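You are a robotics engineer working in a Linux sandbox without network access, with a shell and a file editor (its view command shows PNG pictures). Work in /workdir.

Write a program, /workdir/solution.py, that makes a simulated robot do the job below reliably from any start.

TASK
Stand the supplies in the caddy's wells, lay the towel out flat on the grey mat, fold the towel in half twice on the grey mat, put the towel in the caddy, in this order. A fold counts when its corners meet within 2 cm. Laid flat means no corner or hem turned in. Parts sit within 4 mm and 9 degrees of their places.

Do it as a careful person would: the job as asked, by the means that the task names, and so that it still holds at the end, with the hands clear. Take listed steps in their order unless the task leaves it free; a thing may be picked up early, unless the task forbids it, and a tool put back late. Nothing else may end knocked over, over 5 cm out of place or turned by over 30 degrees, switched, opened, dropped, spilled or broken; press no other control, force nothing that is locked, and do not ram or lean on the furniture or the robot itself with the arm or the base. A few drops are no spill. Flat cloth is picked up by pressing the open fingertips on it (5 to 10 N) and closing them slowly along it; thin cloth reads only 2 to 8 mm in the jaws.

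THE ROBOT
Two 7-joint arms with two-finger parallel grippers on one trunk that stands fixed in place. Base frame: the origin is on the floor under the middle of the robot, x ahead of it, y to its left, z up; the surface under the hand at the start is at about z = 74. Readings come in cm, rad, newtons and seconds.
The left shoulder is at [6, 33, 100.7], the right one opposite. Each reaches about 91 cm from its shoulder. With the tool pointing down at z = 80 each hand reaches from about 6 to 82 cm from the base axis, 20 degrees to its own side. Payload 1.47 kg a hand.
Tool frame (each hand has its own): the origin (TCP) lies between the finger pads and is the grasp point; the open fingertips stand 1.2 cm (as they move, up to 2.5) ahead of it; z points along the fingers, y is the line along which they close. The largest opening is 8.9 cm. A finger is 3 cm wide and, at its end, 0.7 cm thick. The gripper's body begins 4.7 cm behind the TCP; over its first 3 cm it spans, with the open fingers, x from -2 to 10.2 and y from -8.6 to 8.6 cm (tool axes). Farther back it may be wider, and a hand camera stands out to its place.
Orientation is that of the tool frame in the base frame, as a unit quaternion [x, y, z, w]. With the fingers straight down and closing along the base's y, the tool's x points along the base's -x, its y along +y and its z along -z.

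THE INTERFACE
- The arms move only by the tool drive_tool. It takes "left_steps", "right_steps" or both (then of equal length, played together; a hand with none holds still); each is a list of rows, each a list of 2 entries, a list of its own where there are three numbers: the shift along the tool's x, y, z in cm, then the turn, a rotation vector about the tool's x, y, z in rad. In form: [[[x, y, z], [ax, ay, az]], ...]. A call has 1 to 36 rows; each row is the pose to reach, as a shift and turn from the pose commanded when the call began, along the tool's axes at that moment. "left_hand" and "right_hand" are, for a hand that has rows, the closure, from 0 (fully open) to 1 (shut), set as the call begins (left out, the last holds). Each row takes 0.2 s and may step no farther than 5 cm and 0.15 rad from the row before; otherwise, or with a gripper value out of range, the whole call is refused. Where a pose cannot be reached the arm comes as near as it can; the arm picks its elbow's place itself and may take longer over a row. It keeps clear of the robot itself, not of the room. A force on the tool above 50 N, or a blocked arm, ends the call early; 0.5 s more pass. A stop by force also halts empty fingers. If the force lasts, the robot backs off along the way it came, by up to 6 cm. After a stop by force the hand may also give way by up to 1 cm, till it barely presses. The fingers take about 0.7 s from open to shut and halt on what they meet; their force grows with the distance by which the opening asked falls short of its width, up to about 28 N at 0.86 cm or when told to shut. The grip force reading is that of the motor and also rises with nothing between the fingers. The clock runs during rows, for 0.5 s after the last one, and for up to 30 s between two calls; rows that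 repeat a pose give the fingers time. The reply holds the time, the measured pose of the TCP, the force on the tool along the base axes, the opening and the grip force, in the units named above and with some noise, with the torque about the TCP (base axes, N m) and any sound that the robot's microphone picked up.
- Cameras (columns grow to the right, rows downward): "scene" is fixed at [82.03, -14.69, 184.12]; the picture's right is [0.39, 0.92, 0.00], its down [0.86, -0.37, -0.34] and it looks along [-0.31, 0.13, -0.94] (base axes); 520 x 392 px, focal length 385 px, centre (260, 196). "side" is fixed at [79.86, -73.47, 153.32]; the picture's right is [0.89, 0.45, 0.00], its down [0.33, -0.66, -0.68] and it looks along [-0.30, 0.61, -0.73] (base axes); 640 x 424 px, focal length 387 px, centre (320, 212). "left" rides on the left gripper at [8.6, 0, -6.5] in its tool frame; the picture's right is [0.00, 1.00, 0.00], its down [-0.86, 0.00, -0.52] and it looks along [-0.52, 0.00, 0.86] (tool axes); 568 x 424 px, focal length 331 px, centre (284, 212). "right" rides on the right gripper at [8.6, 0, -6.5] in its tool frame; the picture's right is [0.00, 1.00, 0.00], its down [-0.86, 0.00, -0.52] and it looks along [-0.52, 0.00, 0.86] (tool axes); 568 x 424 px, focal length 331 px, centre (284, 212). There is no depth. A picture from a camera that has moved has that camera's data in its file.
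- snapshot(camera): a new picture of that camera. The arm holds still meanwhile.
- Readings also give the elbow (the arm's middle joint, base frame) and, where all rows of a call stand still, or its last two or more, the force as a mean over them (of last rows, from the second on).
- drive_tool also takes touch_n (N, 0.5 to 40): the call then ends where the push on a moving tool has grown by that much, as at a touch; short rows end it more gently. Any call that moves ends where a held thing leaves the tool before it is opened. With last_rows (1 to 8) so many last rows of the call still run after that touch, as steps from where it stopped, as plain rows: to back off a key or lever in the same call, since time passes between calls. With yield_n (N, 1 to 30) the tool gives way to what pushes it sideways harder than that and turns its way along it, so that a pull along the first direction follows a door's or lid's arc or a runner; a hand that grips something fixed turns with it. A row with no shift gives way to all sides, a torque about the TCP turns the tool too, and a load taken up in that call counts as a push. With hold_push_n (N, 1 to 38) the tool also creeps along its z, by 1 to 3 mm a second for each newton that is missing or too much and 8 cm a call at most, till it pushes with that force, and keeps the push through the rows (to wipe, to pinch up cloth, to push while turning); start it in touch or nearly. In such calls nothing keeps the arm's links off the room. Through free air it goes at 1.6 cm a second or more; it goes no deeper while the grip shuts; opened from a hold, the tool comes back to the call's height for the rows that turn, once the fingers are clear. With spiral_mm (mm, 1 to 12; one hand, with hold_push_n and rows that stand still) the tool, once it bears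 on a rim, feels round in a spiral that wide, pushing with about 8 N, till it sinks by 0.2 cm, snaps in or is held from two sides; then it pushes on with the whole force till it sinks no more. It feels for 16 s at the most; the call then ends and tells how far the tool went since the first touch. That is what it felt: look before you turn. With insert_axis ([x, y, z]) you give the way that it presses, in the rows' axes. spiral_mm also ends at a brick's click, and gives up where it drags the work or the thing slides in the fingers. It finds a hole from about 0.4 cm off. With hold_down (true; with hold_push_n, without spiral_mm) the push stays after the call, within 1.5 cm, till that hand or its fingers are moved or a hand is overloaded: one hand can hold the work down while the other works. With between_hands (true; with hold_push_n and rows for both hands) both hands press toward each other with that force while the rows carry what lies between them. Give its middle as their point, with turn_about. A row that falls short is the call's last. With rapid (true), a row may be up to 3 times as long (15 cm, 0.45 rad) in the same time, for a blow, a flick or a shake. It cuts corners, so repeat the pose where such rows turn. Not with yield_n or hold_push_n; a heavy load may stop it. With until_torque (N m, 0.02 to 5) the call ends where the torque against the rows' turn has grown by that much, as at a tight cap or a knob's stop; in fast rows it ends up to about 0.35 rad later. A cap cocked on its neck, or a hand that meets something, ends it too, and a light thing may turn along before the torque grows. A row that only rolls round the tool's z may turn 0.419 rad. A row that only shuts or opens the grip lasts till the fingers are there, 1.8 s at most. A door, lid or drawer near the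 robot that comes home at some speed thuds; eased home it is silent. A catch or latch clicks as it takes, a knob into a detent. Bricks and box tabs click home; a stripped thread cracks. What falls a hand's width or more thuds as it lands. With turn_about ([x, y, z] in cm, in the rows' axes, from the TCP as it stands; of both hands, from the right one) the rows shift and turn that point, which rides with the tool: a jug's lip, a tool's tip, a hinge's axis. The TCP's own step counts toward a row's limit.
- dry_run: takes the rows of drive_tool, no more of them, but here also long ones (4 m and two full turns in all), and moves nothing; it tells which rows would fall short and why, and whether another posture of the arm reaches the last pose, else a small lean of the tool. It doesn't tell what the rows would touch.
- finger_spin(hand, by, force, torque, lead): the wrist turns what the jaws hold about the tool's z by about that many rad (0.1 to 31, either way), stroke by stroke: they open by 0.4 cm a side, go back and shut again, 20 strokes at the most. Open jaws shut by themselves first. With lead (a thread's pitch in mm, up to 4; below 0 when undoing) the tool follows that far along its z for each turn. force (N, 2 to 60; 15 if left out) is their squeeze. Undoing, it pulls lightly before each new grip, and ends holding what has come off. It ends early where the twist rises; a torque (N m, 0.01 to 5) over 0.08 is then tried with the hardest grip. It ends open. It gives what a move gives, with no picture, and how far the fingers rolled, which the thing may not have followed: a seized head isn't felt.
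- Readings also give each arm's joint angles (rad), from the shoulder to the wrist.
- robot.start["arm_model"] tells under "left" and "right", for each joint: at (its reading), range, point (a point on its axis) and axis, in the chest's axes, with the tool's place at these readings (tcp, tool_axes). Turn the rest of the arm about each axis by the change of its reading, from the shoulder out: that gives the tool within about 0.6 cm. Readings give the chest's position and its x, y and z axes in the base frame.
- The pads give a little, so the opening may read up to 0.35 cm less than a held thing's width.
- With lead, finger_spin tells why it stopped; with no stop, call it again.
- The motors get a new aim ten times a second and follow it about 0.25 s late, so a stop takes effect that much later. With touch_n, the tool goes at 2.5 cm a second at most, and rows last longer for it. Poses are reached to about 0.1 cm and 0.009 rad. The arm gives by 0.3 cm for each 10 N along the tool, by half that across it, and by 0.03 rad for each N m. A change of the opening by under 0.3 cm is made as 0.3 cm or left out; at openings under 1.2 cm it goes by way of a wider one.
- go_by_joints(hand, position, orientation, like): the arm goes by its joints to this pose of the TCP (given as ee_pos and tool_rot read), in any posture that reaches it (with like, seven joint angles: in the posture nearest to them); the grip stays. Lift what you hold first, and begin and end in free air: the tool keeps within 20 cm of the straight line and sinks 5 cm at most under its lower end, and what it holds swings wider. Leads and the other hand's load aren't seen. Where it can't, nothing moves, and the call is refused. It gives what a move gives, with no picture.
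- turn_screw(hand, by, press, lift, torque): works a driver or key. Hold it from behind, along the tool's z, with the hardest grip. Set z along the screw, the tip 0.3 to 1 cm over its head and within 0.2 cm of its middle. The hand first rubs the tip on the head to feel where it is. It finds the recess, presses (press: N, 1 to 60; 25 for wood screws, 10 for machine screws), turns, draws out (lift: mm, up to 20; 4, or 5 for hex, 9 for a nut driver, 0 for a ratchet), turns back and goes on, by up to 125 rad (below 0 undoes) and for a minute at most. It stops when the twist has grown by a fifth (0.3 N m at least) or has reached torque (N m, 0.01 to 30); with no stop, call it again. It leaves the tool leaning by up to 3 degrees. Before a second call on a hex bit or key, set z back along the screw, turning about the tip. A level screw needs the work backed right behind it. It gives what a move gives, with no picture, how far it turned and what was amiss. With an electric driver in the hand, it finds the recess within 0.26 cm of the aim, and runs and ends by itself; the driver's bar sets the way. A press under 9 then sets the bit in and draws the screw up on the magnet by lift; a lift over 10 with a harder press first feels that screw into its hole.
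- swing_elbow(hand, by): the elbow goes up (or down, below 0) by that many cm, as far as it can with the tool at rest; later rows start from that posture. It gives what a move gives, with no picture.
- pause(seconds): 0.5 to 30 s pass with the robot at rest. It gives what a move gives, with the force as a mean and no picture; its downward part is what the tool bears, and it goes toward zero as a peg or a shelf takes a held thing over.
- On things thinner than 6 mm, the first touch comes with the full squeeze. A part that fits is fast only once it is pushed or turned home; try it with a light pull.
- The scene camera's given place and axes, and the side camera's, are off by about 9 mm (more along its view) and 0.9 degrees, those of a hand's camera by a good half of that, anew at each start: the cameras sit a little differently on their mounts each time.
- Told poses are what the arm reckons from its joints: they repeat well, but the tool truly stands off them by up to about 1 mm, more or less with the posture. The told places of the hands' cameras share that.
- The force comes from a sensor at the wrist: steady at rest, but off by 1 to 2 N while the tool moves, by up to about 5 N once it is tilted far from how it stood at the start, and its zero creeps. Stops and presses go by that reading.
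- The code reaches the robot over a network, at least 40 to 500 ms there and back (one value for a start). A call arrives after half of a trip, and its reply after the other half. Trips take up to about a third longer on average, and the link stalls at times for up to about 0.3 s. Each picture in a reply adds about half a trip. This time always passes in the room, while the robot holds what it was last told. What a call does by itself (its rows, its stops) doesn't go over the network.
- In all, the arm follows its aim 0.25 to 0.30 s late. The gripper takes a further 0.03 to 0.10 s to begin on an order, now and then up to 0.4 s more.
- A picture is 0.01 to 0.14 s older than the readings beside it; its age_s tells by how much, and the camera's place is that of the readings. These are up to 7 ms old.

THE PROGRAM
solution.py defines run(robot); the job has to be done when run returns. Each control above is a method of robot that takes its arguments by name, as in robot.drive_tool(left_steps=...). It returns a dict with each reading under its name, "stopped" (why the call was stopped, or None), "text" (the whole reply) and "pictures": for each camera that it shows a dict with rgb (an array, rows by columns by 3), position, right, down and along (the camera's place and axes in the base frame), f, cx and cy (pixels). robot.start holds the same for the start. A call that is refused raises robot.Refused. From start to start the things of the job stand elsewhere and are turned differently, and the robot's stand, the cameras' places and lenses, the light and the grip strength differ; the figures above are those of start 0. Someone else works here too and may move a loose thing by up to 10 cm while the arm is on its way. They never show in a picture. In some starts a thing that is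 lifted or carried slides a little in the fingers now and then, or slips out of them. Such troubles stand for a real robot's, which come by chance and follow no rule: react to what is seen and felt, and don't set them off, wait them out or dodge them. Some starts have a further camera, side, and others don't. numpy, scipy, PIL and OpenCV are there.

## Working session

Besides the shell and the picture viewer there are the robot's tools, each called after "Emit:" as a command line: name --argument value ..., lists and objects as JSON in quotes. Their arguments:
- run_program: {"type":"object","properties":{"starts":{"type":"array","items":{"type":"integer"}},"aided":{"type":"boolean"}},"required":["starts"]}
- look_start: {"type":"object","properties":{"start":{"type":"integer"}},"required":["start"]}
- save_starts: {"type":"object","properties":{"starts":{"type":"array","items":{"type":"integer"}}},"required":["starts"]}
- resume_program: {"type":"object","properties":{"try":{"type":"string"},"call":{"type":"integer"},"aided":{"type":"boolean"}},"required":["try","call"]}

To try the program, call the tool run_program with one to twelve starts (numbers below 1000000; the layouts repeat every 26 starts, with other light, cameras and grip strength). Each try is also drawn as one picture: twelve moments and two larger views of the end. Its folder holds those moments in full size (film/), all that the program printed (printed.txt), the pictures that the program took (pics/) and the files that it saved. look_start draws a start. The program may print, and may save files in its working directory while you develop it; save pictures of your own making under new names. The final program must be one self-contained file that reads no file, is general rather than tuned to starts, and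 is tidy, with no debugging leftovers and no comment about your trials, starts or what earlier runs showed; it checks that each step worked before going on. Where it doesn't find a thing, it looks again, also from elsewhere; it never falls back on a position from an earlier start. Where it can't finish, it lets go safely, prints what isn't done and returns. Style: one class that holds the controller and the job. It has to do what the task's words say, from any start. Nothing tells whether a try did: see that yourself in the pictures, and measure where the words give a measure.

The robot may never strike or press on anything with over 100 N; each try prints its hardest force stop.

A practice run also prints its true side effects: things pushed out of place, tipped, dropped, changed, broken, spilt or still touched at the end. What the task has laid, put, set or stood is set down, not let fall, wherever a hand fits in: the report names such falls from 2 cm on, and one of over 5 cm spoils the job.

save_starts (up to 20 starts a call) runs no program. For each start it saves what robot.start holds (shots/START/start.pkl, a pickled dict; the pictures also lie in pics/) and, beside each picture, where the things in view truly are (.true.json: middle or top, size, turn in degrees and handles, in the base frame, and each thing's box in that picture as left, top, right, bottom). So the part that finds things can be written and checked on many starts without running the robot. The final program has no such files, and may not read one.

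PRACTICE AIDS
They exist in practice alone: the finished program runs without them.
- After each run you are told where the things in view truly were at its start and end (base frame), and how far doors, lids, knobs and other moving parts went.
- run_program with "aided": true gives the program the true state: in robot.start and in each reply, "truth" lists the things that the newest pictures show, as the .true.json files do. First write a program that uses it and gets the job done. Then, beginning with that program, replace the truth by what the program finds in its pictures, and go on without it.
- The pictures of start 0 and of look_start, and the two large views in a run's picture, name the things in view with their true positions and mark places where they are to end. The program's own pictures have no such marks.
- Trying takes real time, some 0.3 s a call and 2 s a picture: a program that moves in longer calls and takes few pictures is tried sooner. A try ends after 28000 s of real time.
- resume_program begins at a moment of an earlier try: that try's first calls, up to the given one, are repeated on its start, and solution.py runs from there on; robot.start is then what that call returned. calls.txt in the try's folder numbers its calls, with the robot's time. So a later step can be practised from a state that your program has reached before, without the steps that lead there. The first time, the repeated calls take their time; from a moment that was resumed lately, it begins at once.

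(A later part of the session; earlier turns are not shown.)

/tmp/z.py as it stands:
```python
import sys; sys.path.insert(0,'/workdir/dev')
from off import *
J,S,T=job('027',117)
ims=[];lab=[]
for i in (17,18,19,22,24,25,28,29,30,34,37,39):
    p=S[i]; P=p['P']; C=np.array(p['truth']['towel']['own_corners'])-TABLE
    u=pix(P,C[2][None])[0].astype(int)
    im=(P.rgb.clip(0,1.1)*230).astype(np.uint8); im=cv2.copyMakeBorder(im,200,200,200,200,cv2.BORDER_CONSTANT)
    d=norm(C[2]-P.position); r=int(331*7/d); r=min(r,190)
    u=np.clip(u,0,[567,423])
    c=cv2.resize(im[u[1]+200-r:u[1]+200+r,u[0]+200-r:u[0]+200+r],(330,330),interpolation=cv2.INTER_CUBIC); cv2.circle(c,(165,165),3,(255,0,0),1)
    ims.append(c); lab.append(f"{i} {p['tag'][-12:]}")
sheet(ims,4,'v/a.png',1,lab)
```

```bash
cd /workdir; cat src/a_head.py src/b_move.py
```

```text
"""Stands the supplies in the caddy's wells, then spreads, folds and stows the towel.

Lengths are in cm, and heights count from the table top. A hand's pose is the vector
[x, y, z, yaw, lean x, lean y] of its shut fingertips; a thing's pose is the place of its
middle and its rotation matrix.
"""
from types import SimpleNamespace as Record

import cv2
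import numpy as np
from scipy.spatial.transform import Rotation

TABLE = np.array([0, 0, 74.0])
TIP = 2.45          # the shut fingertips stand this far ahead of the TCP
WIDE = 8.9          # largest opening
HANDS = ("left", "right")
STEPS = ("standing the supplies in the wells", "laying the towel flat on the mat",
         "folding the towel twice", "putting the towel in the caddy")
SHOULDER = {"left": np.array([6, 33, 26.7]), "right": np.array([6, -33, 26.7])}
DOWN = np.diag([-1.0, 1.0, -1.0])
UP = np.array([0, 0, 1.0, 0, 0, 0])
SPAN = 63.0         # the wrist stays this near to the shoulder
PLY = 0.23          # what one layer of the towel reads in the jaws
CARRY = 10.2        # a carried thing clears the tallest supply


def norm(v):
    return np.linalg.norm(v, axis=-1)


def unit(v):
    return v / norm(v)[..., None]


def heading(a):
    return np.stack([np.cos(a), np.sin(a)], -1)


def angle(v):
    return np.arctan2(v[1], v[0])


def across(v):
    return np.array([-v[1], v[0]])


def wrap(a, period=2 * np.pi):
    return (a + period / 2) % period - period / 2


def ramp(x, low, high):
    return np.clip((x - low) / (high - low), 0, 1)


def turn(vector):
    return Rotation.from_rotvec(vector).as_matrix()


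def spin(yaw):
    return turn(np.multiply.outer(yaw, [0, 0, 1.0]))


def attitude(yaw, lean=(0, 0)):
    """The tool's axes for a yaw and a lean, which points where the fingers point."""
    return turn([lean[1], -lean[0], 0]) @ spin(yaw) @ DOWN


def spot(xy, z, yaw, lean=(0, 0)):
    return np.r_[xy[:2], z, yaw, lean]


def box(xs, ys, zs):
    return np.array([[x, y, z] for x in xs for y in ys for z in zs], float)


def barrel(*rings):
    around = heading(np.arange(20) * np.pi / 10)
    return np.array([[*(r * u), z] for r, z in rings for u in around])


def shape(middle, parts, **more):
    """A thing as convex parts (colour, weight, points), about a middle at that height.

    A part with a negative weight lacks the colour; such marks tell the top from the foot.
    """
    parts = [(colour, weight, points - [0, 0, middle]) for colour, weight, points in parts]
    hull = np.vstack([points for _, _, points in parts])
    return Record(parts=parts, hull=hull, middle=middle, radius=norm(hull).max(), **more)


# Hue from and to (degrees), and the saturations between which a pixel begins to count.
COLOURS = {
    "red": (-30, 15, 0.2, 0.4), "orange": (17, 41, 0.27, 0.47), "yellow": (39, 66, 0.2, 0.36),
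    "green": (115, 160, 0.16, 0.28), "teal": (168, 197, 0.3, 0.45), "blue": (205, 260, 0.24, 0.4),
}

# In the order of placing: the flat ones need room beside their wells, the oiler is tallest.
# well: its place along the caddy; sides: equal ways to stand in it; grip: the fingertips' height.
SUPPLIES = {
    "spares case": shape(2.3, [
        ("red", 1, box((-2.42, 2.42), (-1.08, 1.08), (0, 4.55))),
        *[("light", -0.3, box((-0.35, 0.35), (y,), (3.1, 4.0))) for y in (-1.1, 1.1)],
        *[("light", 0.1, box((-2, 2), (y,), (1.7, 2.7))) for y in (-1.1, 1.1)],
    ], size=(5.0, 2.2, 4.6), well=0, sides=2, grip=2.2),
    "cell tester": shape(3.2, [
        ("slate", 1, box((-1.93, 1.93), (-0.63, 0.63), (0, 6.3))),
        *[("slate", -0.1, box((-1.45, 1.45), (y,), (4.25, 5.6))) for y in (-0.65, 0.65)],
    ], size=(4.0, 1.3, 6.4), well=10, sides=2, grip=3.0),
    "receiver battery": shape(2.8, [
        ("blue", 1, box((-1.44, 1.44), (-1.44, 1.44), (0.1, 5.55))),
        *[("blue", -0.1, barrel((0.45, 5.6)) + [x, x, 0]) for x in (-0.7, 0.7)],
    ], size=(3.0, 3.0, 5.6), well=-10, sides=4, grip=2.7),
    "grease pot": shape(2.35, [
        ("green", 1, barrel((1.9, 3.85), (1.9, 4.65))),
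        ("green", -0.4, barrel((1.85, 0), (1.85, 3.8))),
    ], size=(3.9, 3.9, 4.7), well=5, sides=12, grip=2.6),
    "shaft oiler": shape(2.8, [
        ("yellow", 0.5, barrel((1.29, 4.5), (1.29, 5.0), (0.7, 5.6))),
        ("yellow", 0.3, barrel((1.25, 0), (1.25, 1.5))),
        ("red", 0.5, barrel((0.64, 5.8), (0.64, 6.7), (0.19, 8.15))),
    ], size=(2.6, 2.6, 8.2), well=-5, sides=12, grip=2.7),
}
CADDY = shape(0, [("orange", 0.7, box((-12.5, 12.5), (-13.75, 6.85), (0, 3))),
                  ("orange", 0.7, box((-12.5, 12.5), (6.85, 13.75), (0, 0.4)))])
CADDY_FLOOR = 0.4
RIM = 1.8                       # the wells' depth
WELLS_Y, BIN_Y = 10.5, -3.4     # the row of wells and the middle of the bin, across the caddy
MAT = shape(0, [("grey", 1, box((-24.5, 24.5), (-22, 22), (0,)))])
FINGERS = shape(0, [("dark", 0.7, np.array(
    [[1.55, 4.75, -1.12], [-1.45, 4.75, -1.12], [-1.45, 5.17, -1.12], [-1.45, 5.17, 0.4],
     [1.55, 4.45, -0.93], [1.55, 4.45, 0.9], [-1.45, 4.45, -0.93]]) * [1, side, 1]) for side in (-1, 1)])

# The ways in which a fit may vary a pose: rows of a shift and a turn.
ON_TABLE = np.eye(6)[[0, 1, 5]]
ANY_WAY = np.eye(6)
RESTS = turn(np.pi / 2 * np.array([[0, 0, 0], [1, 0, 0], [0, 1, 0], [2, 0, 0]]))
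COMPASS = heading(np.arange(40) * np.pi / 20 + 0.01).T


class Job:
    def __init__(self, robot):
        self.robot = robot
        self.now = dict(robot.start)
        self.random = np.random.default_rng(0)
        self.mounts = {}
        self.caddy = self.mat = None
        self.main = self.other = self.side = self.bed = self.line = None
        self.drift = np.zeros(2)
        self.foreign = np.zeros((0, 2))
        self.places = {}
        self.bites = {}
        self.rounds = 30
        self.parked = set()
        self.done = 0

    # ---------------------------------------------------------------- moving

    def tcp(self, hand):
        return self.now[hand + "_ee_pos"] - TABLE

    def axes(self, hand):
        return Rotation.from_quat(self.now[hand + "_tool_rot"]).as_matrix()

    def opening(self, hand):
        return self.now[hand + "_opening"]

    @staticmethod
    def bearing(hand, xy):
        return angle(xy[:2] - SHOULDER[hand][:2])

    @staticmethod
    def nearer(xy):
        return "left" if xy[1] > 0 else "right"

    def easy(self, hand, xy, yaw, period=2 * np.pi):
        """The equivalent yaw that twists the wrist least."""
        middle = self.bearing(hand, xy) + np.pi
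        return middle + wrap(yaw - middle, period)

    def pose(self, hand):
        axes = self.axes(hand)
        lean = heading(angle(axes[:, 2])) * np.arccos(np.clip(-axes[2, 2], -1, 1))
        yaw = angle((axes.T @ attitude(0, lean))[:, 0])
        twist = self.now[hand + "_joint angles"][6] * (1 if hand == "left" else -1)
        near = self.bearing(hand, self.tcp(hand)) + np.pi + twist
        return np.r_[self.tcp(hand) + TIP * axes[:, 2], near + wrap(yaw - near), lean]

    @staticmethod
    def span(hand, tip, leans):
        """How far the wrist is from the shoulder at these leans, with a margin for leaning."""
        size = np.maximum(norm(leans), 1e-6)[..., None]
        along = np.concatenate([leans * np.sin(size) / size, -np.cos(size)], -1)
        flange = tip - (24.7 + TIP) * along - SHOULDER[hand]
        axial = (flange * along).sum(-1)
        return np.hypot(axial, norm(flange - axial[..., None] * along) - 7.6) + 2 * size[..., 0]

    def reach(self, hand, pose, toward=None):
        """The pose, leaning as much further as the arm needs to get there."""
        toward = heading(self.bearing(hand, pose)) if toward is None else toward
        leans = pose[4:] + np.outer(np.linspace(0, 1.5, 151), toward)
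        return np.r_[pose[:4], leans[np.argmin(np.maximum(self.span(hand, pose[:3], leans), SPAN))]]

    def drive(self, steps, opening=None, **options):
        for hand, rows in steps.items():
            options[hand + "_steps"] = rows
            if opening is not None:
                options[hand + "_hand"] = float(np.clip(1 - opening / WIDE, 0, 1))
        self.now.update(self.robot.drive_tool(**options))
        return not self.now["stopped"]

    def move(self, ways, step=4.5, settle=0, **options):
        """Leads hands through their poses together; tells whether they all got there."""
        start, rows = np.array([self.pose(hand) for hand in ways]), []
        for goal in map(np.array, zip(*ways.values())):
            shares = np.linspace(0, 1, int(norm(goal - start).max() / 2) + 5)[1:]
            line = np.array([start] + [[self.reach(*pair) for pair in zip(ways, start + (goal - start) * share)]
                                       for share in shares])
            change = np.diff(line, axis=0)
            swing = norm(change[..., 3:]) + 0.4 * abs(change[..., 3]) * norm(line[1:, :, 4:]).clip(0, 1)
            effort = np.r_[0, np.cumsum(np.maximum(norm(change[..., :3]) / step, swing / 0.135).max(1) + 1e-6)]
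            times = np.linspace(0, effort[-1], int(np.ceil(effort[-1])) + 1)[1:]
            columns = [np.interp(times, effort, column) for column in line.reshape(len(line), -1).T]
            rows += list(np.stack(columns, 1).reshape(len(times), -1, 6))
            start = line[-1]
        rows += rows[-1:] * settle
        for first in range(0, len(rows), 36):
            part, steps = np.array(rows[first:first + 36]), {}
            for hand, poses in zip(ways, part.swapaxes(0, 1)):
                tcp, back = self.tcp(hand), self.axes(hand).T
                turns = [attitude(pose[3], pose[4:]) for pose in poses]
                steps[hand] = [[(back @ (pose[:3] - TIP * axes[:, 2] - tcp)).tolist(),
                                Rotation.from_matrix(back @ axes).as_rotvec().tolist()]
                               for pose, axes in zip(poses, turns)]
            finished = self.drive(steps, **options)
            miss = np.array([self.pose(hand) for hand in ways]) - part[-1]
            if not finished or norm(miss[:, :3]).max() > 1.5 or abs(wrap(miss[:, 3:])).max() > 0.15:
                return False
        return True

    def go(self, hand, *poses, **options):
        return self.move({hand: poses}, **options)

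    def hold(self, hands, rows, opening=None, **options):
        return self.drive({hand: [[[0, 0, 0], [0, 0, 0]]] * rows for hand in hands}, opening, **options)

    def rise(self, hand, height, **options):
        pose = self.pose(hand)
        return pose[2] > height - 0.5 or self.go(hand, pose + UP * (height - pose[2]), **options)

    def go_by_joints(self, hand, pose):
        """Takes the hand through free air to a pose, with the arm in its natural posture."""
        side, bearing = (1 if hand == "left" else -1), self.bearing(hand, pose)
        axes = attitude(pose[3], pose[4:])
        like = [-side * bearing, -0.3, 0, 2.0, 0, 1.2, side * (pose[3] - bearing - np.pi)]
        try:
            self.now.update(self.robot.go_by_joints(
                hand=hand, position=(pose[:3] - TIP * axes[:, 2] + TABLE).tolist(),
                orientation=Rotation.from_matrix(axes).as_quat().tolist(), like=[float(q) for q in like]))
        except self.robot.Refused:
            return False
        return norm(self.pose(hand)[:3] - pose[:3]) < 1.5

    def park(self, hand):
        """Takes a hand out of the way; the right one keeps off the wall at the table's end."""
        if hand not in self.parked:
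            y = -38 if self.caddy is None else np.clip(self.caddy.place[1] - 83, -57, -38)
            xy = np.array([25, 57 if hand == "left" else y])
            pose = spot(xy, 36, self.bearing(hand, xy) + np.pi)
            if not self.rise(hand, 30):
                self.go(hand, self.pose(hand) + [6, 0, 6, 0, 0, 0])
                self.rise(hand, 30)
            if not self.go_by_joints(hand, pose):
                self.go(hand, pose)
            self.parked.add(hand)

    def use(self, hand):
        """Gives the table to this hand alone."""
        self.park("left" if hand == "right" else "right")

    def travel(self, hand, pose, height=12.0, **options):
        """Goes up, over and down to a pose."""
        self.parked.discard(hand)
        here = self.pose(hand)
        over = pose + UP * max(height - pose[2], 0)
        way = [here + UP * (over[2] - here[2])] if here[2] < over[2] else []
        if self.go(hand, *way, over, pose, settle=2, **options):
            return True
        if self.now["stopped"]:
            return False
        self.rise(hand, 22)
        return (self.go_by_joints(hand, self.reach(hand, pose + UP * max(22 - pose[2], 0)))
                and self.go(hand, pose, settle=2, **options))

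    def hover(self, hand, pose, opening):
        """Brings an empty hand to a pose over cloth, with room in its joints for what follows."""
        if hand in self.parked or abs(self.now[hand + "_joint angles"][2]) > 1.8:
            self.rise(hand, 20)
            self.go_by_joints(hand, self.reach(hand, pose + UP * 16))
        return self.travel(hand, pose, 9, opening=opening)

    def look(self, hand, xy, distance, twist=0.0, lean=0.0):
        """A picture of a place on the table from that far, the hand being open and empty."""
        bearing = self.bearing(hand, xy)
        for size in np.arange(lean, 1.3, 0.05):
            axes = attitude(bearing + np.pi + twist, heading(bearing) * size)
            tip = np.r_[xy[:2], 0] - axes @ (distance * np.array([-0.41, 0, 0.91]) + [8.6, 0, -6.5 - TIP])
            tip[2] = max(tip[2], 0.5 * distance)
            if self.span(hand, tip, heading(bearing) * size) < SPAN:
                break
        self.travel(hand, np.r_[tip, bearing + np.pi + twist, heading(bearing) * size], opening=WIDE)
        return self.picture(hand)
```

```bash
cd /workdir; sed -i 's/for i in (17,18,19,22,24,25,28,29,30,34,37,39)/for i in (14,15,16,40,41,42,43,44,45,46)/' /tmp/z.py; python3 /tmp/z.py; cat src/c_see.py
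```

```text
    # ---------------------------------------------------------------- seeing

    def develop(self, shot, position, axes):
        """A picture, balanced on its bright neutral pixels, with its camera's pose."""
        rgb = cv2.GaussianBlur(shot["rgb"].astype(np.float32) / 255, (0, 0), 0.8)
        some = rgb[::4, ::4].reshape(-1, 3)
        some = some[np.ptp(some, axis=1) <= np.maximum(0.25 * some.max(1), 0.02)]
        white = np.median(some[some.sum(1) >= np.percentile(some.sum(1), 60)], 0)
        lens = np.array([[shot["f"], 0, shot["cx"]], [0, shot["f"], shot["cy"]], [0, 0, 1]])
        return Record(rgb=rgb / white, position=position, lens=lens @ axes.T, likeness={},
                      hidden=np.zeros(rgb.shape[:2], bool))

    def picture(self, camera):
        shot = self.robot.snapshot(camera=camera)["pictures"][camera]
        if camera not in HANDS:
            axes = np.column_stack([shot["right"], shot["down"], shot["along"]])
            return self.develop(shot, shot["position"] - TABLE, axes)
        return self.hand_picture(camera, shot, self.tcp(camera), self.axes(camera), self.opening(camera))

    def hand_picture(self, hand, shot, tcp, axes, opening):
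        offset, camera = self.mounts[hand]
        pic = self.develop(shot, tcp + axes @ offset, axes @ camera)
        tips = box((-1.5, 1.5), (-0.48 * opening, 0.48 * opening), (TIP - 1.25 * (opening / WIDE) ** 2,))
        tips = self.pixels(pic, tcp + tips @ axes.T - pic.position)
        top, left, right = int(tips[2:, 1].min()), int(tips[0, 0]), int(tips[1, 0])
        pic.hidden[top:, :left] = pic.hidden[top:, right:] = True
        return pic

    @staticmethod
    def pixels(pic, rays):
        uvw = rays @ pic.lens.T
        return (uvw[..., :2] / np.maximum(uvw[..., 2:], 1e-3)).astype(np.float32)

    @staticmethod
    def ground(pic, uv, z):
        """Where the rays of these pixels meet the height z."""
        rays = np.c_[uv, np.ones(len(uv))] @ np.linalg.inv(pic.lens).T
        return (pic.position + rays * ((pic.position[2] - z) / np.maximum(-rays[:, 2], 1e-3))[:, None])[:, :2]

    @staticmethod
    def likeness(pic, colour):
        """How much each pixel has that colour, from 0 to 1; not a number behind the fingers."""
        if colour not in pic.likeness:
            hue, saturation, value = cv2.split(cv2.cvtColor(pic.rgb.astype(np.float32), cv2.COLOR_RGB2HSV))
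            shade = np.log(pic.rgb.sum(2) + 0.05)
            if colour == "dark":
                like = ramp(value, 0.72, 0.25) * ramp(saturation * value, 0.2, 0.12)
            elif colour == "slate":
                coolness = (pic.rgb[..., 2] - pic.rgb[..., 0]) / (value + 0.05)
                like = ramp(value, 0.75, 0.4) * ramp(saturation * value, 0.2, 0.12) * ramp(coolness, -0.2, 0)
            elif colour == "light":
                like = shade
            elif colour == "crease":
                like = np.hypot(cv2.Sobel(shade, -1, 1, 0), cv2.Sobel(shade, -1, 0, 1))
                like /= np.percentile(np.append(like[Job.likeness(pic, "blue") > 0.5], 1), 50) + 1e-6
            elif colour == "grey":
                like = ramp(pic.rgb[..., 0], 1.05, 0.6) * ramp(saturation, 0.3, 0.2)
            else:
                first, last, pale, full = COLOURS[colour]
                off = abs(wrap(hue - (first + last) / 2, 360)) - (last - first) / 2
                like = ramp(off, 3, -3) * ramp(saturation, pale, full)
            pic.likeness[colour] = np.where(pic.hidden, np.nan, like).astype(np.float32)
        return pic.likeness[colour]

    def match(self, thing, pics, places, turns, margin, strict=False):
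        """Scores poses by the step in colour across the outlines that they would have.

        Strictly scored, the corner of some larger thing of that colour counts for nothing.
        """
        steps = (np.arange(3 + int(thing.radius)) + 0.5)[:, None] / (3 + int(thing.radius))
        score, views = 0, 0
        for pic in pics:
            for colour, weight, points in thing.parts:
                rays = places[:, None] + points @ turns.swapaxes(1, 2) - pic.position
                depth = np.maximum(-rays[..., 2:], 0.1)
                plan = rays[..., :2] / depth
                ring = np.take_along_axis(plan, (plan @ COMPASS).argmax(1)[..., None], 1)
                sides = np.roll(ring, -1, 1) - ring
                length = norm(sides)
                pose, k = np.nonzero(length)
                out = sides[pose, k, ::-1] * [1, -1] / length[pose, k, None]
                out *= np.maximum(margin / depth.mean(1), 0.004)[pose]
                on = ring[pose, k, None] + sides[pose, k, None] * steps
                inner, outer = (self.sample(pic, colour, on + s * out[:, None]) for s in (-1, 1))
                share = length[pose, k] / length.sum(1)[pose]
                step = inner - outer * (2 if strict and weight > 0.2 and thing.radius < 10 else 1)
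                score += weight * np.bincount(pose, share * np.nan_to_num(step).mean(1), len(places))
                views += np.bincount(pose, share * np.isfinite(step).mean(1), len(places)) / len(thing.parts)
        return score / (np.maximum(views, (1 + len(pics)) / 2) if strict else len(pics))

    def sample(self, pic, colour, plan):
        uv = self.pixels(pic, np.insert(plan, 2, -1, -1))
        flat = np.resize(uv, (uv.size // 2000 + 1, 1000, 2))
        values = cv2.remap(self.likeness(pic, colour), flat, None, cv2.INTER_LINEAR, borderValue=np.nan)
        return values.ravel()[:uv.size // 2].reshape(uv.shape[:-1])

    def fit(self, thing, pics, places, turns, spread, free=ON_TABLE, anchor=0.0):
        """The best pose near the given ones, by random trials that narrow step by step.

        An anchor keeps the first pose in whatever respect the pictures tell nothing.
        """
        places, turns = np.reshape(places, (-1, 3)), np.reshape(turns, (-1, 3, 3))
        first, facing = places[0], turns[0, :, 0]
        best = np.argsort(-self.match(thing, pics, places, turns, spread, True))[:64]
        places, turns = places[best], turns[best]
        for size in np.geomspace(spread, 0.015, 6 * len(free)):
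            count = len(places)
            change = self.random.normal(0, size, (count, max(16, 80 * len(free) // count), len(free))) @ free
            change[:, 0] = 0
            tries = change.shape[1]
            change = change.reshape(-1, 6)
            places = places.repeat(tries, 0) + change[:, :3]
            turns = turn(change[:, 3:] / thing.radius) @ turns.repeat(tries, 0)
            strayed = abs(places - first).sum(1) + 0.5 * thing.radius * norm(turns[..., 0] - facing)
            score = (self.match(thing, pics, places, turns, max(size, 0.12)) - anchor * strayed).reshape(count, tries)
            best = (np.arange(count) * tries + score.argmax(1))[np.argsort(-score.max(1))[:(count + 1) // 2]]
            places, turns = places[best], turns[best]
        score = self.match(thing, pics, places[:1], turns[:1], 0.35, True)[0]
        return Record(place=places[0], turn=turns[0], score=score)

    def locate(self, thing, pics, near, radius, rest=np.eye(3), floor=lambda xy: 0):
        """Fits a thing, resting that way, to the patches of its colour within a circle."""
        colour, _, points = thing.parts[0]
        heights = (points - (thing.hull @ rest[2]).min() * rest[2]) @ rest[2]
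        found = [near[:2]]
        for pic in pics:
            uv = np.argwhere(self.likeness(pic, colour) > 0.4)[:, ::-1]
            xy = self.ground(pic, uv, self.random.uniform(heights.min(), heights.max(), len(uv)))
            found.append(xy[norm(xy - near[:2]) < radius])
        xy = self.random.choice(np.vstack(found), 3000)
        turns = spin(self.random.uniform(0, 2 * np.pi, len(xy))) @ rest
        xy = xy - (turns @ points.mean(0))[:, :2]
        places = np.c_[xy, np.zeros(len(xy)) + floor(xy) - (thing.hull @ rest[2]).min()]
        return self.fit(thing, pics, places, turns, 0.2 * thing.radius)

    def set_mount(self, hand, shots):
        """Corrects the place of a hand's camera by where its open fingertips show."""
        shot, axes = self.robot.start["pictures"][hand], self.robot.start[hand + "_tool_rot"]
        axes = Rotation.from_quat(axes).as_matrix().T
        offset = axes @ (shot["position"] - np.array(self.robot.start[hand + "_ee_pos"]))
        camera = axes @ np.column_stack([shot["right"], shot["down"], shot["along"]])
        pics = [self.develop(shot, DOWN @ offset, DOWN @ camera) for shot in shots]
        free = np.vstack([np.eye(6)[:3], np.r_[0, 0, 0, 0.2 * unit(DOWN @ offset)]])
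        found = self.fit(FINGERS, pics, self.random.normal(0, 0.5, (500, 3)), [np.eye(3)] * 500, 0.4, free)
        back = DOWN @ found.turn.T
        self.mounts[hand] = back @ (DOWN @ offset - found.place), back @ DOWN @ camera
        return found.score
```

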